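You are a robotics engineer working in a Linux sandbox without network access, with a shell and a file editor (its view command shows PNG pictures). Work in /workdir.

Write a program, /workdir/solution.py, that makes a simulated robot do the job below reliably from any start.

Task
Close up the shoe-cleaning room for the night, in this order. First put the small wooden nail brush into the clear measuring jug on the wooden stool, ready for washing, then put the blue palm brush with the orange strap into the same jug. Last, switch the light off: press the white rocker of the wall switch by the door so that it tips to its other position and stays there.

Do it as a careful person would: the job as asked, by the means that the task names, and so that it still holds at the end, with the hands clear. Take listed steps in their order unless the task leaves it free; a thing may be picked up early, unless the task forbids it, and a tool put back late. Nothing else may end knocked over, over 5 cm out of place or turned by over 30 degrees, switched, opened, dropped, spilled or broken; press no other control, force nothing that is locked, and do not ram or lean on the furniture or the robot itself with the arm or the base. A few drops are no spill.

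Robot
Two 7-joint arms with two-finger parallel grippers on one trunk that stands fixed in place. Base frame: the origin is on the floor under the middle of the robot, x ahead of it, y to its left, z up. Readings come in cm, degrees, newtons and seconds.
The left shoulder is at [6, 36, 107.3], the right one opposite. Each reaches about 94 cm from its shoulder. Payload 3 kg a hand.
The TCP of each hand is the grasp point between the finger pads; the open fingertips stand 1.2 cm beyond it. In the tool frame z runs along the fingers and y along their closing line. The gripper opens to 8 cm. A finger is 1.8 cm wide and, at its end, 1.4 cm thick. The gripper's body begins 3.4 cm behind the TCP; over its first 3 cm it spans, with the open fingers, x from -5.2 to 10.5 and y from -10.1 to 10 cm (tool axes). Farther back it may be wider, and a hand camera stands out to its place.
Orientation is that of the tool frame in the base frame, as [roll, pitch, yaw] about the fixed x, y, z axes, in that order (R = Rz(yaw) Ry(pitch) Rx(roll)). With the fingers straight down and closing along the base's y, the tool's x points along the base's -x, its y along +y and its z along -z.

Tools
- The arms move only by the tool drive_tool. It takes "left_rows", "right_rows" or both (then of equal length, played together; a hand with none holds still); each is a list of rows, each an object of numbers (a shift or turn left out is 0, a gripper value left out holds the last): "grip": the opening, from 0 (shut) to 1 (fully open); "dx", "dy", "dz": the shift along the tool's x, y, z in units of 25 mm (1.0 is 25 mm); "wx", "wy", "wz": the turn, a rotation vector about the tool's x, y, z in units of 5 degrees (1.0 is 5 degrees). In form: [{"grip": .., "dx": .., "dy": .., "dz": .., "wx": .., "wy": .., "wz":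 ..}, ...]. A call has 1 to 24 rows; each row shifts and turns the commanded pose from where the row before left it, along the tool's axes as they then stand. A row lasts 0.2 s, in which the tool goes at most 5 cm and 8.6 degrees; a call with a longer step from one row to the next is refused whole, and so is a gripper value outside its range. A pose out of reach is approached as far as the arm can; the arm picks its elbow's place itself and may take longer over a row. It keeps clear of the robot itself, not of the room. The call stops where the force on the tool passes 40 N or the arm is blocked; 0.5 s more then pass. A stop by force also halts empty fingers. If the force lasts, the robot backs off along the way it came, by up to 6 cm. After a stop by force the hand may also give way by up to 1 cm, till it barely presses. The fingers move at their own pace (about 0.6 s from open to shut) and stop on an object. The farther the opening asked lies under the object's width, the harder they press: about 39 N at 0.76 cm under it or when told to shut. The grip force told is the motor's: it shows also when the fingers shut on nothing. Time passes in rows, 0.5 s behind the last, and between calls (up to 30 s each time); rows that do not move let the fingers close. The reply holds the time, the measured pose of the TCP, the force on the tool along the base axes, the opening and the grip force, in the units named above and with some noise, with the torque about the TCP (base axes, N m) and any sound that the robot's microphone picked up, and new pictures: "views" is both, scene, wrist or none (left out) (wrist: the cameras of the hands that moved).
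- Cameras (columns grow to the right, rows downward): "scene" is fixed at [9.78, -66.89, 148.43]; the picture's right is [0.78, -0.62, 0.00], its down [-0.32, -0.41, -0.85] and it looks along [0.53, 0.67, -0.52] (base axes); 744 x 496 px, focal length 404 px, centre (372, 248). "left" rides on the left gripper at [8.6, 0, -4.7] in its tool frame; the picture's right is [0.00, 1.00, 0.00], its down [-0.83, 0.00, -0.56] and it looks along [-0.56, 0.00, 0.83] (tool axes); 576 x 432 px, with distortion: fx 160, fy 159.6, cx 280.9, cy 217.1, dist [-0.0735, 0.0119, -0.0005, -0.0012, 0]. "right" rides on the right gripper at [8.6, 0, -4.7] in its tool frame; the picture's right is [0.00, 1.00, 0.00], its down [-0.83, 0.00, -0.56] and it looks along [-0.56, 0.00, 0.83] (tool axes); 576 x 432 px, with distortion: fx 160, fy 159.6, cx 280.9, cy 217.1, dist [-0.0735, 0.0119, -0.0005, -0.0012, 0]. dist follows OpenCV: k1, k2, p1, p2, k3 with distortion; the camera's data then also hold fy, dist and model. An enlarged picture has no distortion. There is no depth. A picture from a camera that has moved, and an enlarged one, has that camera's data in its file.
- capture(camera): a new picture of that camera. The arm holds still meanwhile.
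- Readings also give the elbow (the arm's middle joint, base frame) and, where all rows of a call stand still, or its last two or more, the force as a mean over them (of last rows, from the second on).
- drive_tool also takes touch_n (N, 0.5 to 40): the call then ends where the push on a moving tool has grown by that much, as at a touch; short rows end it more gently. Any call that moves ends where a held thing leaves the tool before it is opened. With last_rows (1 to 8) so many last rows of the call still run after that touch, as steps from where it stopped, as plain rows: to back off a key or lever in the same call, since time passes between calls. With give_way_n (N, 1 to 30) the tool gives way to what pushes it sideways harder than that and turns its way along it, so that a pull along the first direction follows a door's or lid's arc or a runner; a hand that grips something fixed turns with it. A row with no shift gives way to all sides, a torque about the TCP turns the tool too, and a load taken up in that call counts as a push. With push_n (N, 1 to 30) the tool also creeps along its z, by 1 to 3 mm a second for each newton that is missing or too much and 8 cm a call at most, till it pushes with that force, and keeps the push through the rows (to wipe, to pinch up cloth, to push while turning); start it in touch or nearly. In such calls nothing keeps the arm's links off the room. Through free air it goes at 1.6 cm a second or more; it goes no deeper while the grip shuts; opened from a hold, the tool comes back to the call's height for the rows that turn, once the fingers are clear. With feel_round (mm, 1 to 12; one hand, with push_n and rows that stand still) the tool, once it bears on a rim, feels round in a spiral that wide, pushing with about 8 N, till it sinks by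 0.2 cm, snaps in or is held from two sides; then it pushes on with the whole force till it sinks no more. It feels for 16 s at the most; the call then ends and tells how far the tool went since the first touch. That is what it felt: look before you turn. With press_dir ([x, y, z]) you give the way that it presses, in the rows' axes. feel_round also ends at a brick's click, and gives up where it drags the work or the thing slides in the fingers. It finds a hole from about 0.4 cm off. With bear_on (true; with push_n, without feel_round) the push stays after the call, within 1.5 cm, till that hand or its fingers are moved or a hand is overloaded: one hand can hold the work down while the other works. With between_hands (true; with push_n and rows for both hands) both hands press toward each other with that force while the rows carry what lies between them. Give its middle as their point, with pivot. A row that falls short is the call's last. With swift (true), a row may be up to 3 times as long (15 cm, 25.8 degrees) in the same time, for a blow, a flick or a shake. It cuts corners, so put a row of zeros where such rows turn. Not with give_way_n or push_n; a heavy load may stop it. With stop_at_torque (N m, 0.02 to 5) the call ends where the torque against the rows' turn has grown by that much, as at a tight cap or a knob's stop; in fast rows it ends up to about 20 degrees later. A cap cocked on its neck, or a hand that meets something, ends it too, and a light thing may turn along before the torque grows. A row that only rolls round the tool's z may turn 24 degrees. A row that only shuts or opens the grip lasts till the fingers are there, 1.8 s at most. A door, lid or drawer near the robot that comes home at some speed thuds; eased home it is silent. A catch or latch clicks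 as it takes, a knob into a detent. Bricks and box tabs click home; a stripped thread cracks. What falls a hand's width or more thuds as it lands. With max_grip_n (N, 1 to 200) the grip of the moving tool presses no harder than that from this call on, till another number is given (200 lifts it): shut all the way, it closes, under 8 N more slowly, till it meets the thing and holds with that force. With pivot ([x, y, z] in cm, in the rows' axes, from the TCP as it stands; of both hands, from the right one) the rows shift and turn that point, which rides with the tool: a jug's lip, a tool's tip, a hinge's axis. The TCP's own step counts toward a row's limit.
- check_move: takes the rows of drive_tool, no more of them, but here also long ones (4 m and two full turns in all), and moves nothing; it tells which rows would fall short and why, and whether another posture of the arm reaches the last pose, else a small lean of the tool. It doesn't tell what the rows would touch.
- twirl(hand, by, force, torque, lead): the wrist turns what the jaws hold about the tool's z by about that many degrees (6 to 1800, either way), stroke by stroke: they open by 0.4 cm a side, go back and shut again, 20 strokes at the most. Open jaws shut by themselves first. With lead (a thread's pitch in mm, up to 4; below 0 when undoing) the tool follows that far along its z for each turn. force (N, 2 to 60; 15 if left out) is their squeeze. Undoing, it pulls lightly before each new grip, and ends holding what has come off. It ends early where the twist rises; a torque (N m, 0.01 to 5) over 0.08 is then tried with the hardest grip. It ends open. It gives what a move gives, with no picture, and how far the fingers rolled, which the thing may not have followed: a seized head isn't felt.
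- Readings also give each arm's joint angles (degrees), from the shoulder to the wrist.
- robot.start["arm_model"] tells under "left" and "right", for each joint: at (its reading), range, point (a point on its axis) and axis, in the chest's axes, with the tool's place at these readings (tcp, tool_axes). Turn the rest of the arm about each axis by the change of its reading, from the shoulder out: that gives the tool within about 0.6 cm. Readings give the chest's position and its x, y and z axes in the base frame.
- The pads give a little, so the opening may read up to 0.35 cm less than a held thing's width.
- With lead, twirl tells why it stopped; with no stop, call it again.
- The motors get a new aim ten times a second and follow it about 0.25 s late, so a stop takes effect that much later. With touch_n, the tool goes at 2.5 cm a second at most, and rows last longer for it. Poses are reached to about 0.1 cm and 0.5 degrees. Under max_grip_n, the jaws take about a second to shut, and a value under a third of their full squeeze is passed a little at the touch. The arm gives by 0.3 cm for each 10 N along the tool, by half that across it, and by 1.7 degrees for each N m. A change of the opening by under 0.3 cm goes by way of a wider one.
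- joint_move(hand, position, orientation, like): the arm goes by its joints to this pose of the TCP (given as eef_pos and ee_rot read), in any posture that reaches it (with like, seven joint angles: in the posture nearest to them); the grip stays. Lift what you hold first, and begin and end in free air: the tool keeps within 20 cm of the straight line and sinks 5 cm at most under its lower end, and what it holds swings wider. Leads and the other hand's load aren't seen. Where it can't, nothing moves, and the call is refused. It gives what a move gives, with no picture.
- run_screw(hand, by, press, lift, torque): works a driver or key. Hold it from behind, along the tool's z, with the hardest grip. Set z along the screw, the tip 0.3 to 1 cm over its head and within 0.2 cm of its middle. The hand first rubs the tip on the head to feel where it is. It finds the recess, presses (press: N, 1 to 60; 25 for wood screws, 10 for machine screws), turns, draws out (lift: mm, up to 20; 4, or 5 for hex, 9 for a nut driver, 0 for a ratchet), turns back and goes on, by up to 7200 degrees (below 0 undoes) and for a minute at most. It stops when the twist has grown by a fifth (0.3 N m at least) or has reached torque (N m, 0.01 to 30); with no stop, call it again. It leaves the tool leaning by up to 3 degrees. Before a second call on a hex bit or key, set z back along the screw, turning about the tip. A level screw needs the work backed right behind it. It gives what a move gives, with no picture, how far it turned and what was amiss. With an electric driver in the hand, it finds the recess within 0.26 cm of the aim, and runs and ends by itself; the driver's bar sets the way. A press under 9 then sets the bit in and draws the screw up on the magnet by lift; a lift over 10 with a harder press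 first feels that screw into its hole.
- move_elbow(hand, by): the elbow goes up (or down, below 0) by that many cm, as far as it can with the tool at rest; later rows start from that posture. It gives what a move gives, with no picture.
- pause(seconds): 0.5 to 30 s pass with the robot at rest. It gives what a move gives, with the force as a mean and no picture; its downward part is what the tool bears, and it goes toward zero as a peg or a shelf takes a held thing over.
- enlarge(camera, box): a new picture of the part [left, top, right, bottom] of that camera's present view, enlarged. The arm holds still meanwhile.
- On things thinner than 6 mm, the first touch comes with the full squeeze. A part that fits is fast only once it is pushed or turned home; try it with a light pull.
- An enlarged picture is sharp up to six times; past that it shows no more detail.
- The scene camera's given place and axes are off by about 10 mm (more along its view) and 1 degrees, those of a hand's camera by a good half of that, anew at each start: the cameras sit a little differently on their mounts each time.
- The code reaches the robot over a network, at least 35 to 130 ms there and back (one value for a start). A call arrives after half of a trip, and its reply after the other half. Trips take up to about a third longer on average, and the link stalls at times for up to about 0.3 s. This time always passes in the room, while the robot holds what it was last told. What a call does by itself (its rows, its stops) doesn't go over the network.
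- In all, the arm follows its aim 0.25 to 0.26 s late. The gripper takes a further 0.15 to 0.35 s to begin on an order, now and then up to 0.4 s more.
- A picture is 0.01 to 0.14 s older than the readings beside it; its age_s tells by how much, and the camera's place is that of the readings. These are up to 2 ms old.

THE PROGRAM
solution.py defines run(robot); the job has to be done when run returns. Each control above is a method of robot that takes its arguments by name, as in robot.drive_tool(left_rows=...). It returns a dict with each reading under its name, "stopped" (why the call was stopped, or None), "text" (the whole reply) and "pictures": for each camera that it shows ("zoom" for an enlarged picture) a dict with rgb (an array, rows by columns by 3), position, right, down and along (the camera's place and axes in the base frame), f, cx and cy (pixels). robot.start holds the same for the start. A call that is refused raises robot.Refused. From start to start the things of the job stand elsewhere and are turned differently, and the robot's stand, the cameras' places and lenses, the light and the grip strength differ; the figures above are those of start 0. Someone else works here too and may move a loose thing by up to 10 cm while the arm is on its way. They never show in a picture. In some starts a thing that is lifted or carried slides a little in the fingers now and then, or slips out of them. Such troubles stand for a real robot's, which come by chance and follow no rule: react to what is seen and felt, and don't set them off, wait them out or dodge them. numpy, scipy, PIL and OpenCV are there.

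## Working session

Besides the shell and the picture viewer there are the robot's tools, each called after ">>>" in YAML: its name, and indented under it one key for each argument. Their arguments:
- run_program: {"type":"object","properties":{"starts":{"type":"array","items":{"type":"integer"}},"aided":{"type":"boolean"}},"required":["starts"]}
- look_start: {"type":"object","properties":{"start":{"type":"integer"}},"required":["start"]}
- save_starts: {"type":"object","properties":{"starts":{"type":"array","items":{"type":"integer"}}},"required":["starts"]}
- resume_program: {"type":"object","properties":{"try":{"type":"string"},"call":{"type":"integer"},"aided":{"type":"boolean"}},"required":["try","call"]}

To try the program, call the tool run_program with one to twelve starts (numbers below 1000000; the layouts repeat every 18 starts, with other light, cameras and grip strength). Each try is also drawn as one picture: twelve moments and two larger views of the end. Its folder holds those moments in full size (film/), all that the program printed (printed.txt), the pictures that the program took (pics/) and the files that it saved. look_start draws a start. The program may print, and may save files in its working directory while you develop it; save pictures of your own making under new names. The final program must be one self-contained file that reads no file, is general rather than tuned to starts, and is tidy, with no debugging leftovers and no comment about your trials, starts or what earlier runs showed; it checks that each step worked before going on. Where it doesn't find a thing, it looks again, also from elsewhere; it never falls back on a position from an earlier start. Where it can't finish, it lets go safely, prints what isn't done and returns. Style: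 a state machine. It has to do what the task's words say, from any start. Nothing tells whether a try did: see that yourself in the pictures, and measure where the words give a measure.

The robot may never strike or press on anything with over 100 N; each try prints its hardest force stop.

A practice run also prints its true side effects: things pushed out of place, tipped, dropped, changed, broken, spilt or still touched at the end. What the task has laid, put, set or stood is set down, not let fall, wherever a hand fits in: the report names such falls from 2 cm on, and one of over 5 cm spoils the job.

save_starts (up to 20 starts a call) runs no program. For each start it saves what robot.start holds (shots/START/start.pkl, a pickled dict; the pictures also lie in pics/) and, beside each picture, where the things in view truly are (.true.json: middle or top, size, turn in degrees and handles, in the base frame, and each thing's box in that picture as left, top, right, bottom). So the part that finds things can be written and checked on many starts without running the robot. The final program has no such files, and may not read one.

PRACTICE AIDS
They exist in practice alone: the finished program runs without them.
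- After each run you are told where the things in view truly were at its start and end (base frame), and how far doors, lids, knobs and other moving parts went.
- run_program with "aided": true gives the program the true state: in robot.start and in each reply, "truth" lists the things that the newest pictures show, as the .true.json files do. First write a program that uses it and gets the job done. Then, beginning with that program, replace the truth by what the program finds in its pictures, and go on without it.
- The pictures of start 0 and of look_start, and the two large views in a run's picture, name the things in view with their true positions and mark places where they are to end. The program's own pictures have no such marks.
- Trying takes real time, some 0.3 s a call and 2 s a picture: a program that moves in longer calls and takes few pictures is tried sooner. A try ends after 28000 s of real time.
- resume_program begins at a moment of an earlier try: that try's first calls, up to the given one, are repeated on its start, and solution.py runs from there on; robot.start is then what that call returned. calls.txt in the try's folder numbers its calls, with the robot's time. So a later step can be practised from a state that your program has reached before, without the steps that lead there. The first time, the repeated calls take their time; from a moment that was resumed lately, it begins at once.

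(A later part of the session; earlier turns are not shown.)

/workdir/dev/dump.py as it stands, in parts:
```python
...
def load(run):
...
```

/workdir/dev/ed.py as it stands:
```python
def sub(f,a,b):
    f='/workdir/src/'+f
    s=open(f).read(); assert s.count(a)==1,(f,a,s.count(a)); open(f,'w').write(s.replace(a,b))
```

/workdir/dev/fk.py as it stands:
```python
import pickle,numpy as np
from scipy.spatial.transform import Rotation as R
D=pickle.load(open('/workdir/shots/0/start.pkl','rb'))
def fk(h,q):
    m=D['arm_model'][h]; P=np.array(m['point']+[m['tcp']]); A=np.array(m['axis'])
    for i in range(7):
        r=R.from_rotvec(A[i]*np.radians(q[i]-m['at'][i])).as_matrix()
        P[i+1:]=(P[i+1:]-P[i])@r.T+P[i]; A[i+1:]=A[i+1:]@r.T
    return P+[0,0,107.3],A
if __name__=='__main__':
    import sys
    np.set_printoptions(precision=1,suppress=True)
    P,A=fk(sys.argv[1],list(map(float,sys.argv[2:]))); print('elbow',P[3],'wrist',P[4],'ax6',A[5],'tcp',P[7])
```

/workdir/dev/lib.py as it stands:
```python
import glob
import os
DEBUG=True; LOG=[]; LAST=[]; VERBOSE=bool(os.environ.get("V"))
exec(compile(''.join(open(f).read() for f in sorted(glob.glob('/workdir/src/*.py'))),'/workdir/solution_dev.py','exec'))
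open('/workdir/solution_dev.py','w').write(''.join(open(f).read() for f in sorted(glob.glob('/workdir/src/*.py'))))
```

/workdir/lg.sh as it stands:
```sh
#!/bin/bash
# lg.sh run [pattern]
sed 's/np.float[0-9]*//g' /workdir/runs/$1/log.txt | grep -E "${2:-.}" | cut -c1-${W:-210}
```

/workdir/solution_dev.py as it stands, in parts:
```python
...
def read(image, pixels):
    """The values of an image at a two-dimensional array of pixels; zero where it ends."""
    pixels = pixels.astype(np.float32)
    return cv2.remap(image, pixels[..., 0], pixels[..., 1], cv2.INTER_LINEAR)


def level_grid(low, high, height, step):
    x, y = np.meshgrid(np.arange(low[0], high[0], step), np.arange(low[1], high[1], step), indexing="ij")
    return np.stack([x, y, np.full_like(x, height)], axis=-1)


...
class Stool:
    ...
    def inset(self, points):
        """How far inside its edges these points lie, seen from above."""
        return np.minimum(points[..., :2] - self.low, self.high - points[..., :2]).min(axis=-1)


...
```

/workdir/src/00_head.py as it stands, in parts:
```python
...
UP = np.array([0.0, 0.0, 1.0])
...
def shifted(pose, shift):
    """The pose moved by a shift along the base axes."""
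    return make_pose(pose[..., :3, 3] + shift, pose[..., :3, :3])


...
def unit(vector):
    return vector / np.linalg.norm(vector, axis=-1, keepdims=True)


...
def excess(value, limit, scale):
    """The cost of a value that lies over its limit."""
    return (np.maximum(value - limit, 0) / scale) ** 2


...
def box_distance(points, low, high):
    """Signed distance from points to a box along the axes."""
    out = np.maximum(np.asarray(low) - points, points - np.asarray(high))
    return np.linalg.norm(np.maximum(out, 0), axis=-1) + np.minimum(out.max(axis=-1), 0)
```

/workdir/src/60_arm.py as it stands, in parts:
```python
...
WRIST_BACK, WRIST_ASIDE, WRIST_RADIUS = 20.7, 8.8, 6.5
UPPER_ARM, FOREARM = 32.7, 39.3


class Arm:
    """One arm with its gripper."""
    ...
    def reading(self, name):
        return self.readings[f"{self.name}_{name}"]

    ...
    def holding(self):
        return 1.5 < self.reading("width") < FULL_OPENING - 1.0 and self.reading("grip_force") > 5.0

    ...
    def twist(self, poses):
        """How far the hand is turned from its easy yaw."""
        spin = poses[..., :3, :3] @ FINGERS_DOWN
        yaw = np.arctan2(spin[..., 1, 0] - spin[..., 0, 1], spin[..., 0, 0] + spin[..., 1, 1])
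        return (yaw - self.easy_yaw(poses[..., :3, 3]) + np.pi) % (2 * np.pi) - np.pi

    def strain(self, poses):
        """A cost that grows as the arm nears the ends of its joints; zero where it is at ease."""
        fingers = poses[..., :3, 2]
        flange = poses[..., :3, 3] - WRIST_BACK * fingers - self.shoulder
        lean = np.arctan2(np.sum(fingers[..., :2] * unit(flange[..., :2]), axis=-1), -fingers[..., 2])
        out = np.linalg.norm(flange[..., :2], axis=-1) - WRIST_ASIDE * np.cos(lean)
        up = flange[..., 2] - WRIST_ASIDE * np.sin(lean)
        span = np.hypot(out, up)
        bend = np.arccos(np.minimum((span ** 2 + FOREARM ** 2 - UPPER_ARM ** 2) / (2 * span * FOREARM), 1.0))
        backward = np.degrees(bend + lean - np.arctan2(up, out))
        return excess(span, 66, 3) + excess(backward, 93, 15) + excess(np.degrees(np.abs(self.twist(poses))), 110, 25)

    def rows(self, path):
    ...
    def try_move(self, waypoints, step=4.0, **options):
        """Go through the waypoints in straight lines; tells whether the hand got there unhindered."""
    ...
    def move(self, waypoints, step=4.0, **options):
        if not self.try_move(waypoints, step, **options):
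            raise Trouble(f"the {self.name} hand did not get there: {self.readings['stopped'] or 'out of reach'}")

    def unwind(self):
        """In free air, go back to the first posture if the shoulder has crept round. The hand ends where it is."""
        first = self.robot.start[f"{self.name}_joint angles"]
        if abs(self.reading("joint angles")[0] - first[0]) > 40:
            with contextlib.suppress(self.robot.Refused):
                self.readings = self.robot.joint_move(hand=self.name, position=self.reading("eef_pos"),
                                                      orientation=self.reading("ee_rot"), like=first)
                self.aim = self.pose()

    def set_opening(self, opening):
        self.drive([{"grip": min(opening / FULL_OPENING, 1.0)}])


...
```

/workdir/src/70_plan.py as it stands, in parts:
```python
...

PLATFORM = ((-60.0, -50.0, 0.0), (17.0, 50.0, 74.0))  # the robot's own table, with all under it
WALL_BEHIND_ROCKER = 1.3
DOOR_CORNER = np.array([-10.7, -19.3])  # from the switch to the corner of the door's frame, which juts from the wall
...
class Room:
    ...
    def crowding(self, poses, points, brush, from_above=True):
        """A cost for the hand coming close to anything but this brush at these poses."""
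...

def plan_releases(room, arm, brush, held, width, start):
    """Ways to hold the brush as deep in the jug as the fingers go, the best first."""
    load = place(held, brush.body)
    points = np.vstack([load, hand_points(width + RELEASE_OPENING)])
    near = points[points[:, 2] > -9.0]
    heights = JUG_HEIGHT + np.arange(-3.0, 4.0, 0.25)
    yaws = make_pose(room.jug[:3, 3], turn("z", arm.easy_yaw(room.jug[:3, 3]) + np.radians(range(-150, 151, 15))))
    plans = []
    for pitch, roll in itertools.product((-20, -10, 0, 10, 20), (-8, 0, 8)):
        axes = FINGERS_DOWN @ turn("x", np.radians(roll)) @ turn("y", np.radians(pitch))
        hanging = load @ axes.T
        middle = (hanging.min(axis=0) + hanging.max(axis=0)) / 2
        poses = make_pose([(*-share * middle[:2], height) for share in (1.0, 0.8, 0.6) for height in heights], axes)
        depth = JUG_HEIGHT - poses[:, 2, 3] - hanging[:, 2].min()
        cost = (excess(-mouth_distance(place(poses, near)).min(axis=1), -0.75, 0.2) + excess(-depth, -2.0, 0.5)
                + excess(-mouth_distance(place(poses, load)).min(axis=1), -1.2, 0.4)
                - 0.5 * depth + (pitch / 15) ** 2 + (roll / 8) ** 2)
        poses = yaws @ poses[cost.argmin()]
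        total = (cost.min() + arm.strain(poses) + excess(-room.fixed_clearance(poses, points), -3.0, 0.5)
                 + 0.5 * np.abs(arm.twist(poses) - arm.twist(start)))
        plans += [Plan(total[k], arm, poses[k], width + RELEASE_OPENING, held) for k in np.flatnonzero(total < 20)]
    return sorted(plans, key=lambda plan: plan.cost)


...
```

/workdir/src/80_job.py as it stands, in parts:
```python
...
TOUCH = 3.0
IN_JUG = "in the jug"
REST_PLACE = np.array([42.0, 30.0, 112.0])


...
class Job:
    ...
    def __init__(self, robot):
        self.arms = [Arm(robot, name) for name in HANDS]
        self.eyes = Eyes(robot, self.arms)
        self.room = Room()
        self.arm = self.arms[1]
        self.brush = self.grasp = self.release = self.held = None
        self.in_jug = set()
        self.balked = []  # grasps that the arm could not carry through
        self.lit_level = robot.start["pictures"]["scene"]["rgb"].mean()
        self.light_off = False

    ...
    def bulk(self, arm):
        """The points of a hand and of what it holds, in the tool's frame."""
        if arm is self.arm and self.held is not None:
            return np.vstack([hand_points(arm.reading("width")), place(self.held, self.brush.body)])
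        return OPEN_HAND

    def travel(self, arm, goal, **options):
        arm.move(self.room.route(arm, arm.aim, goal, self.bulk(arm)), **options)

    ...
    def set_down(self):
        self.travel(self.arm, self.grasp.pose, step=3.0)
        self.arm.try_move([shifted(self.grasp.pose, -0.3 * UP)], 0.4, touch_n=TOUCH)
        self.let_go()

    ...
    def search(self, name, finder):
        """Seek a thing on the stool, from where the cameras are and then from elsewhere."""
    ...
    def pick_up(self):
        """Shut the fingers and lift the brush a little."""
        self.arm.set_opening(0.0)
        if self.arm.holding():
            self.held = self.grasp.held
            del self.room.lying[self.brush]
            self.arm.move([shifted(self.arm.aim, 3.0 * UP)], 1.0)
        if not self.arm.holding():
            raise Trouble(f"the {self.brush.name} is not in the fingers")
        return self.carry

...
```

```bash
cd /workdir; W=230 ./lg.sh 018_start41 'approach|close_in cpu|pick_up cpu|!|grasp cost|inhand|palm brush \[' | uniq | sed -n '1,60p' | grep -v -E "c(35|39|53|55|56|66|70|84|86|87|97|101|115|117|119|125|133|138)\]      palm"
```

```text
[45s c39] approach cpu 0.9 right [42.64, -27.38, 68.84] [179.8, -0.3, -116.5] w 6.7 q [ 13  35  -1 151  -5  -6 -46] aimerr [ 0.11 -0.41  0.34]
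[45s c39]      grasp cost 0.7 [ 42.53 -26.97  52.27] tilt 0
[57s c53] close_in cpu 3.5 right [42.43, -27.13, 52.22] [179.7, -0.3, -117.0] w 6.7 q [ 14  67  -2 130  -4 -17 -45] aimerr [-0.1  -0.09  0.09]
[60s c55]        inhand [-0.04  0.29  3.64] tilt 0 yaw -117.0 rot [179.9, -0.2, -117.0] w 0.0 g 26.8
[60s c55] pick_up cpu 0.0 right [42.65, -27.06, 55.34] [179.9, -0.2, -117.0] w 0.0 q [ 14  61  -2 135  -5 -16 -45] aimerr [ 0.12 -0.02  0.21]
[61s c56]    ! drive_tool stopped in row 1 (right hand): the held thing left the tool; the commanded pose is now the measured one None {'right': ([42.65, -27.07, 55.36], 0.0)}
[61s c56]        inhand [-0.05  0.29  3.66] tilt 0 yaw -117.0 rot [179.9, -0.2, -117.0] w 0.0 g 26.3
[62s c57]        inhand [-0.05  0.29  3.66] tilt 0 yaw -117.0 rot [179.9, -0.2, -117.0] w 0.62 g 0.1
[62s c57]      palm brush [28.21 -1.66 51.63] up 1.0 err [0.01 0.04] -0.4 true z 51.4 0
[66s c67]      palm brush [28.21 -1.66 51.64] up 1.0 err [0.01 0.04] -0.3 true z 51.4 0
[74s c71] approach cpu 1.0 right [42.61, -26.84, 68.95] [179.8, -0.1, -116.7] w 6.66 q [ 14  34  -1 151  -5  -6 -45] aimerr [0.19 0.04 0.45]
[74s c71]      grasp cost 0.7 [ 42.42 -26.88  52.25] tilt 0
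[74s c71]      palm brush [28.21 -1.66 51.64] up 1.0 err [0.01 0.04] -0.3 true z 51.4 0
[86s c85] close_in cpu 3.2 right [42.65, -26.97, 52.28] [179.8, -0.1, -116.7] w 6.66 q [ 15  67  -2 130  -5 -17 -44] aimerr [ 0.19 -0.03  0.14]
[86s c85]      palm brush [28.21 -1.66 51.64] up 1.0 err [0.01 0.04] -0.3 true z 51.4 0
[90s c87]    ! drive_tool stopped in row 3 (right hand): the held thing left the tool; the commanded pose is now the measured one None {'right': ([42.45, -27.13, 55.36], 0.02)}
[90s c87]        inhand [-0.15 -0.45  3.66] tilt 0 yaw -117.0 rot [179.8, -0.1, -116.7] w 0.02 g 26.4
[90s c87] pick_up cpu 0.0 right [42.45, -27.13, 55.36] [179.8, -0.1, -116.7] w 0.02 q [ 14  61  -2 135  -6 -16 -44] aimerr [0. 0. 0.]
[90s c88]        inhand [-0.14 -0.43  3.67] tilt 0 yaw -117.0 rot [179.9, -0.1, -116.7] w 0.02 g 26.4
[92s c89]        inhand [-0.14 -0.44  3.67] tilt 0 yaw -117.0 rot [179.8, -0.1, -116.7] w 0.81 g 0.0
[92s c89]      palm brush [28.21 -1.66 51.64] up 1.0 err [0.01 0.04] -0.3 true z 51.4 0
[96s c99]      palm brush [28.22 -1.66 51.63] up 1.0 err [0.02 0.04] -0.3 true z 51.4 0
[103s c103] approach cpu 0.8 right [42.89, -27.32, 68.42] [179.9, 0.0, -116.2] w 6.68 q [ 13  36  -1 151  -6  -6 -46] aimerr [-0.01 -0.16 -0.08]
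[103s c103]      grasp cost 0.7 [ 42.9  -27.16  52.28] tilt 0
[103s c103]      palm brush [28.22 -1.66 51.63] up 1.0 err [0.02 0.04] -0.3 true z 51.4 0
[115s c117] close_in cpu 3.2 right [42.97, -27.17, 52.16] [179.9, 0.0, -116.7] w 6.68 q [ 14  67  -2 130  -6 -17 -44] aimerr [0.06 0.08 0.01]
[118s c119]        inhand [0.08 0.02 0.43] tilt 0 yaw -117.0 rot [179.9, 0.0, -116.7] w 3.56 g 34.0
[118s c119] pick_up cpu 0.0 right [42.75, -27.24, 55.13] [179.9, 0.0, -116.7] w 3.56 q [ 14  62  -2 134  -6 -16 -44] aimerr [-0.16  0.01 -0.02]
[123s c121]        inhand [ 0.02 -0.    0.45] tilt 0 yaw -99.0 rot [179.9, 0.0, -99.2] w 3.57 g 33.4
[123s c121]      palm brush [28.22 -1.66 51.63] up 1.0 err [0.02 0.04] -0.3 true z 51.4 0
[123s c127]      palm brush [28.22 -1.66 51.63] up 1.0 err [0.02 0.04] -0.3 true z 51.4 0
[125s c128]        inhand [ 0.02 -0.01  0.47] tilt 0 yaw -99.0 rot [180.0, 0.0, -99.2] w 3.57 g 33.7
[129s c129]        inhand [0.   0.01 0.43] tilt 0 yaw -99.0 rot [180.0, 0.0, -99.2] w 3.57 g 34.2
[133s c133]        inhand [0.06 0.29 9.59] tilt 89 yaw -94.0 rot [180.0, 0.0, -99.2] w 4.26 g 0.1
[134s c134]      palm brush [28.22 -1.66 51.63] up 1.0 err [0.02 0.04] -0.3 true z 51.4 0
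[136s c139]      palm brush [28.22 -1.66 51.63] up 1.0 err [0.02 0.04] -0.3 true z 51.4 0
[140s c149]      palm brush [28.24 -1.66 51.63] up 1.0 err [0.04 0.04] -0.6 true z 51.4 0
[150s c154] approach cpu 0.7 left [28.19, -1.52, 68.55] [179.8, 0.2, 7.1] w 7.99 q [ 53  38   2 140 -23   2 -96] aimerr [-0.05  0.14  0.05]
[150s c154]      grasp cost 0.8 [28.24 -1.66 51.53] tilt 0
[150s c154]      palm brush [28.24 -1.66 51.63] up 1.0 err [0.04 0.04] -0.6 true z 51.4 0
[158s c161]    ! drive_tool stopped in row 15 (left hand): the arm was blocked (arm near the robot's body); the commanded pose is now the measured one None {'left': ([28.17, -1.27, 56.67], 7.99)}
[158s c161] close_in cpu 1.5 left [28.17, -1.27, 56.67] [-180.0, 0.1, 7.2] w 7.99 q [ 57  60  -4 126 -37  -6 -81] aimerr [0. 0. 0.]
[158s c161]      palm brush [28.2  -1.61 51.65] up 1.0 err [-0.    0.09] -0.6 true z 51.4 0
[159s c162]      palm brush [28.2  -1.61 51.65] up 1.0 err [-0.    0.09] -0.6 true z 51.4 0
[168s c173]      palm brush [28.25 -1.65 51.61] up 1.0 err [0.05 0.05] -0.4 true z 51.4 0
[178s c178] approach cpu 0.7 right [27.95, -1.73, 68.76] [-179.6, 0.0, 7.7] w 7.95 q [  56   36    0  147   -6   -3 -126] aimerr [-0.3  -0.08  0.26]
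[178s c178]      grasp cost 0.8 [28.25 -1.65 51.51] tilt 0
[178s c178]      palm brush [28.25 -1.65 51.61] up 1.0 err [0.05 0.05] -0.4 true z 51.4 0
[189s c191]    ! drive_tool stopped in row 1 (right hand): the arm was blocked (arm near the robot's body); the commanded pose is now the measured one None {'right': ([28.14, -1.63, 55.32], 7.95)}
[189s c191] close_in cpu 2.7 right [28.14, -1.63, 55.32] [-179.6, 0.0, 7.7] w 7.95 q [ 59  62  -8 127 -39 -12 -94] aimerr [0. 0. 0.]
[189s c191]      palm brush [28.21 -1.7  51.66] up 1.0 err [ 0.01 -0.  ] -1.1 true z 51.4 0
[189s c192]      palm brush [28.21 -1.7  51.66] up 1.0 err [ 0.01 -0.  ] -1.1 true z 51.4 0
[198s c203]      palm brush [28.22 -1.66 51.6 ] up 1.0 err [0.02 0.04] -0.3 true z 51.4 0
```

```bash
cd /workdir/dev; python - <<'E'
import fk,numpy as np,re,glob,lib
from lib import *
np.set_printoptions(precision=1,suppress=True,linewidth=200)
rows=[]
for f in sorted(glob.glob('/workdir/runs/01[0-9]*/log.txt')):
    L=open(f).read().split('\n')
    for i,l in enumerate(L):
        m=re.search(r'(close_in|push_clear|put_in) cpu \S+ (left|right) (\[.*?\]) (\[.*?\]) w \S+ q \[(.*?)\]',l)
        if not m: continue
        h=m[2]; q=list(map(float,m[5].split())); p=np.array(eval(m[3])); R=Rotation.from_euler('xyz',eval(m[4]),degrees=True).as_matrix()
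        P,A=fk.fk(h,q); w=P[5]+p-P[7]; fl=p-20.7*R[:,2]
        sh=np.array([6,36 if h=='left' else -36,107.3]); out=fl-sh; out[2]=0; out=unit(out-R[:,2]*(out@R[:,2])); est=fl-8.8*out
        blocked="robot's body" in L[i-1]
        d=box_distance(w,*PLATFORM)
        if d<13 or blocked: rows.append((round(d,1),f.split('/')[-2],h,blocked,p,w,est,round(box_distance(est,*PLATFORM),1),q))
for r in sorted(rows,key=lambda r:r[0]): print(*r)
E
```

```text
11.1 013_start6 right False [ 23.  -11.5  51.2] [ 28.1 -18.6  71.9] [ 18.  -18.7  71.9] 1.0 [163.0, -86.0, -147.0, 129.0, -132.0, 46.0, -51.0]
11.5 011_start12 right True [ 28.1 -11.   54.2] [ 28.4 -19.5  75.1] [ 24.9 -17.2  75.6] 8.1 [42.0, 63.0, -4.0, 134.0, -36.0, -14.0, -16.0]
11.9 018_start41 right True [28.1 -1.6 55.3] [ 28.7 -10.7  75.9] [23.4 -9.2 76. ] 6.7 [59.0, 62.0, -8.0, 127.0, -39.0, -12.0, -94.0]
12.1 011_start12 right False [26.8 19.4 51.6] [29.1 10.9 72.3] [23.7 11.2 72.3] 6.7 [41.0, 82.0, 26.0, 85.0, -64.0, 29.0, -53.0]
12.1 013_start6 right False [ 20.9 -19.4  50.7] [ 29.1 -30.6  68.4] [ 24.4 -26.9  71.6] 7.4 [132.0, -94.0, -152.0, 130.0, -101.0, 43.0, -91.0]
12.2 013_start5 left False [28.2 -1.8 51.8] [29.2  7.4 72.3] [23.7  5.9 72.4] 6.7 [58.0, 68.0, -5.0, 117.0, -41.0, -8.0, -76.0]
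12.2 018_start41 left True [28.2 -1.3 56.7] [28.7  7.2 77.5] [23.7  6.3 77.4] 7.5 [57.0, 60.0, -4.0, 126.0, -37.0, -6.0, -81.0]
```

```bash
cd /workdir/dev; python - <<'E'
import dump
d=dump.load('018_start37'); last=None
for x in d['shots']:
    t=x['T'].get('measuring jug')
    if t and (t['centre'],t['yaw'])!=last: last=(t['centre'],t['yaw']); print(x['call'],x['state'],last,t['tilt'])
E
python - <<'E'
from ed import sub
sub('70_plan.py','''PLATFORM = ((-60.0, -50.0, 0.0), (17.0, 50.0, 74.0))  # the robot's own table, with all under it
''','')
sub('60_arm.py','''UPPER_ARM, FOREARM = 32.7, 39.3
''','''UPPER_ARM, FOREARM = 32.7, 39.3
PLATFORM = ((-60.0, -50.0, 0.0), (17.0, 50.0, 74.0))  # the robot's own table, with all under it
REST_PLACE, REST_JOINTS = np.array([42.0, 30.0, 112.0]), [0, -35, 0, 145, 0, 70, 0]
''')
sub('80_job.py','''REST_PLACE = np.array([42.0, 30.0, 112.0])
''','')
sub('60_arm.py','''        """A cost that grows as the arm nears the ends of its joints; zero where it is at ease."""''','''        """A cost that grows as the arm nears the ends of its joints or its own table; zero where it is at ease."""''')
sub('60_arm.py','''        return excess(span, 66, 3) + excess(backward, 93, 15) + excess(np.degrees(np.abs(self.twist(poses))), 110, 25)
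''','''        wrist = self.shoulder + np.concatenate([out[..., None] * unit(flange[..., :2]), up[..., None]], axis=-1)
        return (excess(span, 66, 3) + excess(backward, 93, 15) + excess(np.degrees(np.abs(self.twist(poses))), 110, 25)
                + excess(-box_distance(wrist, *PLATFORM), -11.0, 1.5))
''')
sub('60_arm.py','''        """In free air, go back to the first posture if the shoulder has crept round. The hand ends where it is."""
        first = self.robot.start[f"{self.name}_joint angles"]
        if abs(self.reading("joint angles")[0] - first[0]) > 40:''','''        """At rest, bring the elbow back over the shoulder if it has crept round. The hand ends where it is."""
        if abs(self.reading("joint angles")[0]) > 40:''')
sub('60_arm.py','like=first)','like=REST_JOINTS)')
E
cat t_plan.py | head -40
```

```text
1 survey ([68.9, -15.1, 57.2], -5.0) 0
79 take_aim ([69.0, -14.9, 57.2], -8.0) 0
95 check_jug ([68.5, -14.8, 57.2], -8.0) 0
import sys,time; sys.path.insert(0,'dev')
from lib import *; from data import *
import pickle,glob,json
np.set_printoptions(precision=1,suppress=True,linewidth=220)
class R: pass
def setup(s):
    d=load(s); r=R(); r.start=d['start']; arms=[Arm(r,h) for h in HANDS]
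    room=Room(); room.stool=calibrated(s)['stool']; room.stool.height=50.; T=d['T']
    room.switch=np.array(T['light switch rocker']['pivot'])
    j=T['measuring jug']; a=np.radians(j['yaw'])
    room.jug=jug_poses([j['centre'][0]-1.5*np.cos(a),j['centre'][1]-1.5*np.sin(a),a],room.stool)
    for b,n in ((NAIL_BRUSH,'nail brush'),(PALM_BRUSH,'blue palm brush')):
        room.lying[b]=make_pose([*T[n]['centre'][:2],50+b.rests[0][1]],turn('z',np.radians(T[n]['yaw'])))
    return room,arms
def describe(room,p,b):
    pts=hand_points(p.opening); P=p.pose; fr,_=b.footprint(room.lying[b])
    loc=np.linalg.inv(fr)@P
    return f"{p.arm.name[0]} cost {p.cost:.1f} off {loc[:3,3]} tilt {np.degrees(np.arccos(-P[2,2])):.0f} skew {np.degrees(np.arcsin(loc[0,1])):.0f} roll {np.degrees(np.arcsin(loc[2,1])):.0f} twist {np.degrees(p.arm.twist(P)):.0f} strain {p.arm.strain(P):.1f} jug {jug_distance(place(P,pts),room.jug).min():.1f} wall {room.fixed_clearance(P,pts):.1f}"
if __name__=='__main__':
  for s in range(18,36):
    room,arms=setup(s)
    for b in (NAIL_BRUSH,PALM_BRUSH):
        t=time.time(); g=plan_grasps(room,arms,b,room.lying[b]); t=time.time()-t
        if not g: print(s-18,b.name,'NONE'); continue
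        p=g[0]; t1=time.time(); r=plan_releases(room,p.arm,b,p.held,2*b.half[1]-.2,p.pose); t1=time.time()-t1
        q=r[0]; loc=np.linalg.inv(room.jug)@q.pose; load_=place(loc@p.held,b.body)
        print(s-18,b.name[:4],describe(room,p,b),f'| rel {q.cost:.1f} z {loc[2,3]:.1f} low {load_[:,2].min():.1f} tilt {np.degrees(np.arccos(-loc[2,2])):.0f} cl {mouth_distance(load_).min():.2f} {mouth_distance(place(loc,hand_points(q.opening))).min():.2f} st {p.arm.strain(q.pose):.1f} t {t:.1f} {t1:.1f}')
        del room.lying[b]
```

```bash
cd /workdir/dev; python - <<'E'
from ed import sub
sub('70_plan.py','''def plan_releases(''','''def plan_side_step(room, brush, pose, points):
    """The pose close by from which these points of the tool can rise without brushing the jug."""
    shifts = level_grid((-4, -4), (4.1, 4.1), 0.0, 0.5).reshape(-1, 3)
    poses = shifted(pose, shifts)
    cost = (2.0 * np.linalg.norm(shifts, axis=1) + room.crowding(poses, points, brush)
            + excess(-room.stool.inset(poses[:, :3, 3]), -2.0, 0.5))
    return poses[cost.argmin()]


def plan_releases(''')
sub('80_job.py','''        """Shut the fingers and lift the brush a little."""
        self.arm.set_opening(0.0)
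        if self.arm.holding():
            self.held = self.grasp.held
            del self.room.lying[self.brush]
            self.arm.move([shifted(self.arm.aim, 3.0 * UP)], 1.0)
        if not self.arm.holding():''','''        """Shut the fingers and lift the brush a little, out from under the jug's rim."""
        arm = self.arm
        arm.set_opening(0.0)
        if arm.holding():
            self.held = self.grasp.held
            del self.room.lying[self.brush]
            self.spare_place = plan_side_step(self.room, self.brush, arm.aim, self.bulk(arm))
            arm.move([shifted(arm.aim, UP), shifted(self.spare_place, 3.0 * UP)], 1.0)
        if not arm.holding():''')
sub('80_job.py','''        self.travel(self.arm, self.grasp.pose, step=3.0)
        self.arm.try_move([shifted(self.grasp.pose, -0.3 * UP)], 0.4, touch_n=TOUCH)''','''        self.travel(self.arm, self.spare_place, step=3.0)
        self.arm.try_move([shifted(self.spare_place, -0.3 * UP)], 0.4, touch_n=TOUCH)''')
sub('80_job.py','''        self.brush = self.grasp = self.release = self.held = None
''','''        self.brush = self.grasp = self.release = self.held = None
        self.spare_place = None  # the pose in which the hand can set down what it holds
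''')
E
cd ..; sed -i 's/room.stool=calibrated(s)\[.stool.\]/room.stool=calibrated(s)["stool"]/' dev/t_plan.py; python dev/t_plan.py | cut -c1-200; ./mk.sh dev
```

```text
0 nail r cost 3.9 off [ 2.8 -0.   0.7] tilt 30 skew -0 roll 0 twist 39 strain 0.0 jug 2.0 wall 9.7 | rel -2.7 z 13.5 low 7.1 tilt 10 cl 0.92 0.74 st 0.0 t 0.9 0.1
0 palm l cost 4.9 off [-0.   0.   0.5] tilt 15 skew -0 roll 0 twist 40 strain 0.0 jug 22.9 wall 9.2 | rel 2.1 z 14.5 low 12.3 tilt 20 cl 1.48 0.75 st 1.4 t 0.5 0.1
1 nail r cost 0.9 off [-0.   0.   0.7] tilt 0 skew -0 roll 0 twist 70 strain 0.0 jug 4.5 wall 21.8 | rel -1.1 z 12.0 low 9.6 tilt 0 cl 0.74 0.81 st 0.0 t 0.7 0.1
1 palm r cost 0.9 off [0.  0.  0.3] tilt 0 skew -0 roll 0 twist 5 strain 0.0 jug 29.0 wall 10.7 | rel -1.0 z 13.8 low 12.0 tilt 0 cl 1.45 0.70 st 0.0 t 0.5 0.1
2 nail l cost 0.9 off [ 0.  -0.   0.7] tilt 0 skew -0 roll 0 twist -81 strain 0.0 jug 11.1 wall 15.0 | rel -1.1 z 12.0 low 9.6 tilt nan cl 0.74 0.81 st 0.0 t 0.6 0.1
2 palm l cost 0.8 off [0.  0.  0.3] tilt 0 skew 0 roll 0 twist 66 strain 0.0 jug 19.4 wall 10.1 | rel -1.1 z 13.8 low 12.0 tilt 0 cl 1.45 0.70 st 0.0 t 0.4 0.1
3 nail r cost 1.7 off [0.  0.  0.7] tilt 0 skew -0 roll 0 twist 27 strain 0.0 jug 23.8 wall 17.6 | rel 0.5 z 12.8 low 9.6 tilt 10 cl 0.72 0.83 st 0.5 t 0.6 0.1
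3 palm r cost 1.9 off [0.  0.  0.5] tilt 15 skew -0 roll 0 twist 32 strain 0.0 jug 3.9 wall 21.8 | rel -0.6 z 14.2 low 10.9 tilt 10 cl 1.50 0.75 st 0.2 t 0.4 0.1
4 nail r cost 0.8 off [ 0.  -0.   0.7] tilt 0 skew -0 roll 0 twist -54 strain 0.0 jug 15.9 wall 19.6 | rel -1.1 z 12.0 low 9.6 tilt 0 cl 0.74 0.81 st 0.0 t 0.7 0.1
4 palm r cost 0.8 off [0.  0.  0.3] tilt 0 skew -0 roll 0 twist 12 strain 0.0 jug 7.4 wall 5.1 | rel -1.1 z 13.8 low 12.0 tilt 0 cl 1.45 0.70 st 0.0 t 0.6 0.1
5 nail r cost 0.7 off [ 0.  -0.   0.7] tilt 0 skew -0 roll 0 twist 4 strain 0.0 jug 20.8 wall 15.1 | rel -1.1 z 12.0 low 9.6 tilt 0 cl 0.74 0.81 st 0.0 t 0.6 0.1
5 palm l cost 1.0 off [ 0.  -0.   0.5] tilt 15 skew -0 roll 0 twist -67 strain 0.0 jug 9.6 wall 7.1 | rel -1.6 z 13.8 low 10.9 tilt 0 cl 1.43 0.69 st 0.0 t 0.5 0.1
6 nail r cost 0.9 off [0.  0.  0.7] tilt 0 skew -0 roll 0 twist 75 strain 0.0 jug 8.1 wall 18.7 | rel -1.1 z 12.0 low 9.6 tilt 0 cl 0.74 0.81 st 0.0 t 0.7 0.1
6 palm l cost 0.9 off [-0.   0.   0.3] tilt 0 skew -0 roll 0 twist -42 strain 0.0 jug 12.8 wall 8.4 | rel -1.1 z 13.8 low 12.0 tilt 0 cl 1.45 0.70 st 0.0 t 0.5 0.1
7 nail r cost 5.2 off [0.  0.  0.7] tilt 15 skew -0 roll 0 twist -26 strain 0.0 jug 13.6 wall 2.7 | rel 4.0 z 14.5 low 11.7 tilt 20 cl 0.90 0.75 st 2.9 t 0.6 0.1
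7 palm l cost 11.1 off [2.1 0.  0.6] tilt 30 skew 20 roll 0 twist 1 strain 0.8 jug 7.6 wall 0.9 | rel -0.9 z 16.2 low 11.6 tilt 0 cl 1.31 0.71 st 0.2 t 0.4 0.1
8 nail r cost 0.9 off [0.  0.  0.7] tilt 0 skew -0 roll 0 twist 71 strain 0.0 jug 9.9 wall 12.2 | rel -1.1 z 12.0 low 9.6 tilt nan cl 0.74 0.81 st 0.0 t 0.5 0.1
8 palm l cost 0.8 off [0.  0.  0.3] tilt 0 skew -0 roll 0 twist -8 strain 0.0 jug 7.6 wall 12.3 | rel -1.1 z 13.8 low 12.0 tilt 0 cl 1.45 0.70 st 0.0 t 0.5 0.1
9 nail r cost 0.8 off [ 0.  -0.   0.7] tilt 0 skew 0 roll 0 twist -79 strain 0.0 jug 31.2 wall 17.9 | rel -1.1 z 12.0 low 9.6 tilt 0 cl 0.74 0.81 st 0.0 t 0.6 0.1
9 palm r cost 2.1 off [1.1 0.  0.5] tilt 15 skew 0 roll 0 twist 22 strain 0.7 jug 2.9 wall 4.5 | rel -1.7 z 13.8 low 10.0 tilt 10 cl 1.20 0.69 st 0.0 t 0.5 0.1
10 nail r cost 0.9 off [0.  0.  0.7] tilt 0 skew -0 roll 0 twist 18 strain 0.0 jug 20.5 wall 13.6 | rel -0.6 z 12.0 low 9.6 tilt nan cl 0.74 0.81 st 0.5 t 0.6 0.1
10 palm l cost 1.0 off [0.  0.  0.5] tilt 15 skew -0 roll 0 twist -72 strain 0.0 jug 3.6 wall 16.1 | rel -1.7 z 13.8 low 10.9 tilt nan cl 1.43 0.69 st 0.0 t 0.5 0.1
11 nail r cost 0.8 off [-0.  -0.   0.7] tilt 0 skew -0 roll 0 twist 51 strain 0.0 jug 7.5 wall 18.2 | rel -1.1 z 12.0 low 9.6 tilt 0 cl 0.74 0.81 st 0.0 t 0.7 0.1
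11 palm r cost 3.1 off [-0.  -0.   0.5] tilt 15 skew 10 roll 0 twist -34 strain 0.1 jug 1.9 wall 2.5 | rel -1.7 z 13.8 low 10.9 tilt 0 cl 1.42 0.69 st 0.0 t 0.4 0.1
12 nail l cost 5.0 off [0.  0.  0.7] tilt 8 skew 0 roll -8 twist 20 strain 0.6 jug 10.1 wall 1.5 | rel -1.0 z 12.0 low 9.4 tilt nan cl 0.72 0.76 st 0.0 t 0.5 0.1
12 palm r cost 7.8 off [-0.  0.  1.] tilt 8 skew 10 roll 8 twist 35 strain 3.4 jug 2.6 wall 2.3 | rel -1.6 z 14.0 low 11.2 tilt 0 cl 1.42 0.72 st 0.0 t 0.4 0.1
13 nail r cost 0.9 off [0.  0.  0.7] tilt 15 skew -0 roll 0 twist -64 strain 0.0 jug 11.7 wall 11.8 | rel -1.4 z 12.8 low 8.7 tilt 10 cl 0.79 0.77 st 0.0 t 0.6 0.1
13 palm l cost 0.9 off [ 0.  -0.   0.3] tilt 0 skew 0 roll 0 twist 58 strain 0.0 jug 5.4 wall 6.6 | rel -1.2 z 13.8 low 12.0 tilt 0 cl 1.45 0.70 st 0.0 t 0.5 0.1
14 nail r cost 0.8 off [ 0.  -0.   0.7] tilt 0 skew -0 roll 0 twist 29 strain 0.0 jug 18.3 wall 8.5 | rel -1.1 z 12.0 low 9.6 tilt 0 cl 0.74 0.81 st 0.0 t 0.6 0.1
14 palm l cost 7.3 off [2.1 0.  0.6] tilt 30 skew 20 roll 0 twist -41 strain 0.0 jug 1.7 wall 14.1 | rel -1.5 z 15.8 low 10.4 tilt 10 cl 1.10 0.72 st 0.0 t 0.4 0.1
15 nail r cost 0.8 off [-0.   0.   0.7] tilt 0 skew -0 roll 0 twist 50 strain 0.0 jug 20.4 wall 19.9 | rel -1.0 z 12.0 low 9.6 tilt 0 cl 0.74 0.81 st 0.0 t 0.6 0.1
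15 palm r cost 1.1 off [0.  0.  0.3] tilt 0 skew 0 roll 0 twist -38 strain 0.2 jug 4.1 wall 3.5 | rel -1.1 z 13.8 low 12.0 tilt 0 cl 1.45 0.70 st 0.0 t 0.5 0.1
16 nail l cost 2.0 off [-1.4  0.   0.7] tilt 15 skew -0 roll 0 twist 4 strain 0.5 jug 6.8 wall 19.6 | rel -1.1 z 13.5 low 9.7 tilt 0 cl 0.75 0.79 st 0.0 t 0.7 0.1
16 palm l cost 0.8 off [0.  0.  0.3] tilt 0 skew -0 roll 0 twist 29 strain 0.0 jug 12.4 wall 16.3 | rel -1.2 z 13.8 low 12.0 tilt 0 cl 1.45 0.70 st 0.0 t 0.5 0.1
17 nail r cost 0.8 off [ 0.  -0.   0.7] tilt 0 skew 0 roll 0 twist 19 strain 0.1 jug 12.2 wall 11.9 | rel -1.1 z 12.0 low 9.6 tilt nan cl 0.74 0.81 st 0.0 t 0.7 0.1
17 palm r cost 1.8 off [0.  0.  0.6] tilt 30 skew -0 roll 0 twist 71 strain 0.0 jug 2.5 wall 14.1 | rel -2.0 z 14.0 low 10.3 tilt nan cl 1.50 0.74 st 0.0 t 0.6 0.1
1539 solution.py/workdir/dev/t_plan.py:27: RuntimeWarning: invalid value encountered in arccos
  print(s-18,b.name[:4],describe(room,p,b),f'| rel {q.cost:.1f} z {loc[2,3]:.1f} low {load_[:,2].min():.1f} tilt {np.degrees(np.arccos(-loc[2,2])):.0f} cl {mouth_distance(load_).min():.2f} {mouth_distance(place(loc,hand_points(q.opening))).min():.2f} st {p.arm.strain(q.pose):.1f} t {t:.1f} {t1:.1f}')
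```

>>> run_program:
  starts: [45,46,47,48,49,50,51,52,53]
  aided: true

```text
start 45: the program ran to its end; ended at 220 s after 206 calls; force stops 0; side effects: none; picture: runs/019_start45/film.png
truly, at the start (base frame, cm): nail brush middle [45.2, -32.8, 51.7], turned -29.0 degrees; measuring jug middle [49.7, 16.1, 57.2], turned 60.0 degrees; blue palm brush middle [34.3, 14.6, 51.4], turned 129.0 degrees; light switch rocker middle [83.6, -20.0, 119.3], turned to 7.0 degrees (shut -7.0, open 7.0)
truly, at the end (base frame, cm): nail brush middle [49.0, 14.5, 52.1], turned 4.0 degrees; measuring jug middle [49.7, 16.1, 57.2], turned 60.0 degrees; blue palm brush middle [48.9, 14.6, 55.2], turned 107.0 degrees; light switch rocker middle [83.6, -20.0, 119.3], turned to -6.9 degrees (shut -7.0, open 7.0)
truly, parts that move: light switch rocker turns from -7 (shut) to 7 (open) degrees: 7 at the start, -6.9 to 7 on the way, -6.9 at the end
carry: the right hand did not get there: stopped in row 18 (right hand): the held thing left the tool; the commanded pose is now the measured one
Done: both brushes are in the jug and the light is off.

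start 46: the program ran to its end; ended at 176 s after 158 calls; force stops 0; side effects: none; picture: runs/019_start46/film.png
truly, at the start (base frame, cm): nail brush middle [61.0, -10.2, 51.7], turned -92.0 degrees; measuring jug middle [49.0, 21.3, 57.2], turned 163.0 degrees; blue palm brush middle [44.3, 6.4, 51.4], turned 25.0 degrees; light switch rocker middle [83.6, -15.0, 119.3], turned to 7.0 degrees (shut -7.0, open 7.0)
truly, at the end (base frame, cm): nail brush middle [50.6, 21.0, 52.1], turned -69.0 degrees; measuring jug middle [49.0, 21.3, 57.2], turned 163.0 degrees; blue palm brush middle [50.4, 20.6, 55.2], turned 34.0 degrees; light switch rocker middle [83.6, -15.0, 119.3], turned to -6.9 degrees (shut -7.0, open 7.0)
truly, parts that move: light switch rocker turns from -7 (shut) to 7 (open) degrees: 7 at the start, -6.9 to 7 on the way, -6.9 at the end
Done: both brushes are in the jug and the light is off.

start 47: the program ran to its end; ended at 155 s after 152 calls; force stops 0; side effects: none; picture: runs/019_start47/film.png
truly, at the start (base frame, cm): nail brush middle [45.6, -20.4, 51.7], turned -62.0 degrees; measuring jug middle [46.9, 2.7, 57.2], turned 118.0 degrees; blue palm brush middle [29.8, 12.1, 51.4], turned -115.0 degrees; light switch rocker middle [83.6, -10.0, 119.3], turned to 7.0 degrees (shut -7.0, open 7.0)
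truly, at the end (base frame, cm): nail brush middle [47.3, 1.1, 52.1], turned -50.0 degrees; measuring jug middle [46.9, 2.7, 57.2], turned 118.0 degrees; blue palm brush middle [49.8, 3.1, 54.3], turned -108.0 degrees; light switch rocker middle [83.6, -10.0, 119.3], turned to -6.9 degrees (shut -7.0, open 7.0)
truly, parts that move: light switch rocker turns from -7 (shut) to 7 (open) degrees: 7 at the start, -6.9 to 7 on the way, -6.9 at the end
Done: both brushes are in the jug and the light is off.

start 48: the program ran to its end; ended at 286 s after 273 calls; force stops 0; side effects: none; picture: runs/019_start48/film.png
truly, at the start (base frame, cm): nail brush middle [28.1, -11.1, 51.7], turned -90.0 degrees; measuring jug middle [45.2, 9.2, 57.2], turned -1.0 degrees; blue palm brush middle [26.9, 19.5, 51.4], turned -41.0 degrees; light switch rocker middle [73.6, -20.0, 119.3], turned to 7.0 degrees (shut -7.0, open 7.0)
truly, at the end (base frame, cm): nail brush middle [43.7, 9.2, 52.1], turned -63.0 degrees; measuring jug middle [45.2, 9.2, 57.2], turned -1.0 degrees; blue palm brush middle [44.0, 9.1, 55.2], turned -57.0 degrees; light switch rocker middle [73.6, -20.0, 119.3], turned to -6.9 degrees (shut -7.0, open 7.0)
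truly, parts that move: light switch rocker turns from -7 (shut) to 7 (open) degrees: 7 at the start, -6.9 to 7 on the way, -6.9 at the end
pick_up: the left hand did not get there: stopped in row 3 (left hand): the held thing left the tool; the commanded pose is now the measured one
carry: the left hand did not get there: stopped in row 9 (left hand): the held thing left the tool; the commanded pose is now the measured one
close_in: the fingers did not get round the palm brush: stopped in row 10 (right hand): the force on the tool changed by as much as was asked; the commanded pose now lies on the row's line, as far along as the tool got
Done: both brushes are in the jug and the light is off.

start 49: the program ran to its end; ended at 150 s after 155 calls; force stops 0; side effects: none; picture: runs/019_start49/film.png
truly, at the start (base frame, cm): nail brush middle [38.3, -28.3, 51.7], turned 174.0 degrees; measuring jug middle [42.6, 2.0, 57.2], turned 78.0 degrees; blue palm brush middle [61.9, 9.8, 51.4], turned -12.0 degrees; light switch rocker middle [73.6, -20.0, 119.3], turned to 7.0 degrees (shut -7.0, open 7.0)
truly, at the end (base frame, cm): nail brush middle [42.5, 0.7, 52.1], turned -153.0 degrees; measuring jug middle [42.8, 2.2, 57.2], turned 78.0 degrees; blue palm brush middle [42.6, 0.6, 55.2], turned -34.0 degrees; light switch rocker middle [73.6, -20.0, 119.3], turned to -6.9 degrees (shut -7.0, open 7.0)
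truly, parts that move: light switch rocker turns from -7 (shut) to 7 (open) degrees: 7 at the start, -6.9 to 7 on the way, -6.9 at the end
Done: both brushes are in the jug and the light is off.

start 50: the program ran to its end; ended at 192 s after 186 calls; force stops 0; side effects: none; picture: runs/019_start50/film.png
truly, at the start (base frame, cm): nail brush middle [52.5, -21.7, 51.7], turned -89.0 degrees; measuring jug middle [56.9, 10.4, 57.2], turned -83.0 degrees; blue palm brush middle [45.0, 11.7, 51.4], turned -100.0 degrees; light switch rocker middle [73.6, -15.0, 119.3], turned to 7.0 degrees (shut -7.0, open 7.0)
truly, at the end (base frame, cm): nail brush middle [56.7, 11.9, 52.1], turned -62.0 degrees; measuring jug middle [56.9, 10.4, 57.2], turned -83.0 degrees; blue palm brush middle [56.7, 11.9, 55.2], turned -86.0 degrees; light switch rocker middle [73.6, -15.0, 119.3], turned to -6.9 degrees (shut -7.0, open 7.0)
truly, parts that move: light switch rocker turns from -7 (shut) to 7 (open) degrees: 7 at the start, -6.9 to 7 on the way, -6.9 at the end
pick_up: the palm brush is not in the fingers
Done: both brushes are in the jug and the light is off.

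start 51: the program ran to its end; ended at 157 s after 154 calls; force stops 0; side effects: none; picture: runs/019_start51/film.png
truly, at the start (base frame, cm): nail brush middle [47.2, -16.7, 51.7], turned -60.0 degrees; measuring jug middle [50.3, 18.8, 57.2], turned 147.0 degrees; blue palm brush middle [31.2, 15.8, 51.4], turned 71.0 degrees; light switch rocker middle [83.6, -15.0, 119.3], turned to 7.0 degrees (shut -7.0, open 7.0)
truly, at the end (base frame, cm): nail brush middle [51.5, 18.0, 52.1], turned -41.0 degrees; measuring jug middle [50.3, 18.8, 57.2], turned 147.0 degrees; blue palm brush middle [51.5, 18.0, 55.2], turned 64.0 degrees; light switch rocker middle [83.6, -15.0, 119.3], turned to -6.9 degrees (shut -7.0, open 7.0)
truly, parts that move: light switch rocker turns from -7 (shut) to 7 (open) degrees: 7 at the start, -6.9 to 7 on the way, -6.9 at the end
Done: both brushes are in the jug and the light is off.

start 52: the program ran to its end; ended at 154 s after 150 calls; force stops 0; side effects: none; picture: runs/019_start52/film.png
truly, at the start (base frame, cm): nail brush middle [53.0, -17.5, 51.7], turned -89.0 degrees; measuring jug middle [69.7, 3.8, 57.2], turned -96.0 degrees; blue palm brush middle [43.1, 10.1, 51.4], turned 129.0 degrees; light switch rocker middle [83.6, -15.0, 119.3], turned to 7.0 degrees (shut -7.0, open 7.0)
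truly, at the end (base frame, cm): nail brush middle [69.9, 5.2, 52.1], turned -71.0 degrees; measuring jug middle [69.7, 3.8, 57.2], turned -96.0 degrees; blue palm brush middle [69.9, 5.1, 55.2], turned 139.0 degrees; light switch rocker middle [83.6, -15.0, 119.3], turned to -6.9 degrees (shut -7.0, open 7.0)
truly, parts that move: light switch rocker turns from -7 (shut) to 7 (open) degrees: 7 at the start, -6.9 to 7 on the way, -6.9 at the end
Done: both brushes are in the jug and the light is off.

start 53: the program ran to its end; ended at 164 s after 170 calls; force stops 0; side effects: none; picture: runs/019_start53/film.png
truly, at the start (base frame, cm): nail brush middle [39.4, -22.3, 51.7], turned 86.0 degrees; measuring jug middle [52.1, -0.2, 57.2], turned 8.0 degrees; blue palm brush middle [44.2, 11.1, 51.4], turned -13.0 degrees; light switch rocker middle [78.6, -20.0, 119.3], turned to 7.0 degrees (shut -7.0, open 7.0)
truly, at the end (base frame, cm): nail brush middle [50.7, -0.4, 52.1], turned 99.0 degrees; measuring jug middle [52.1, -0.2, 57.2], turned 8.0 degrees; blue palm brush middle [50.0, 0.0, 55.2], turned -26.0 degrees; light switch rocker middle [78.6, -20.0, 119.3], turned to -6.9 degrees (shut -7.0, open 7.0)
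truly, parts that move: light switch rocker turns from -7 (shut) to 7 (open) degrees: 7 at the start, -6.9 to 7 on the way, -6.9 at the end
Done: both brushes are in the jug and the light is off.
```

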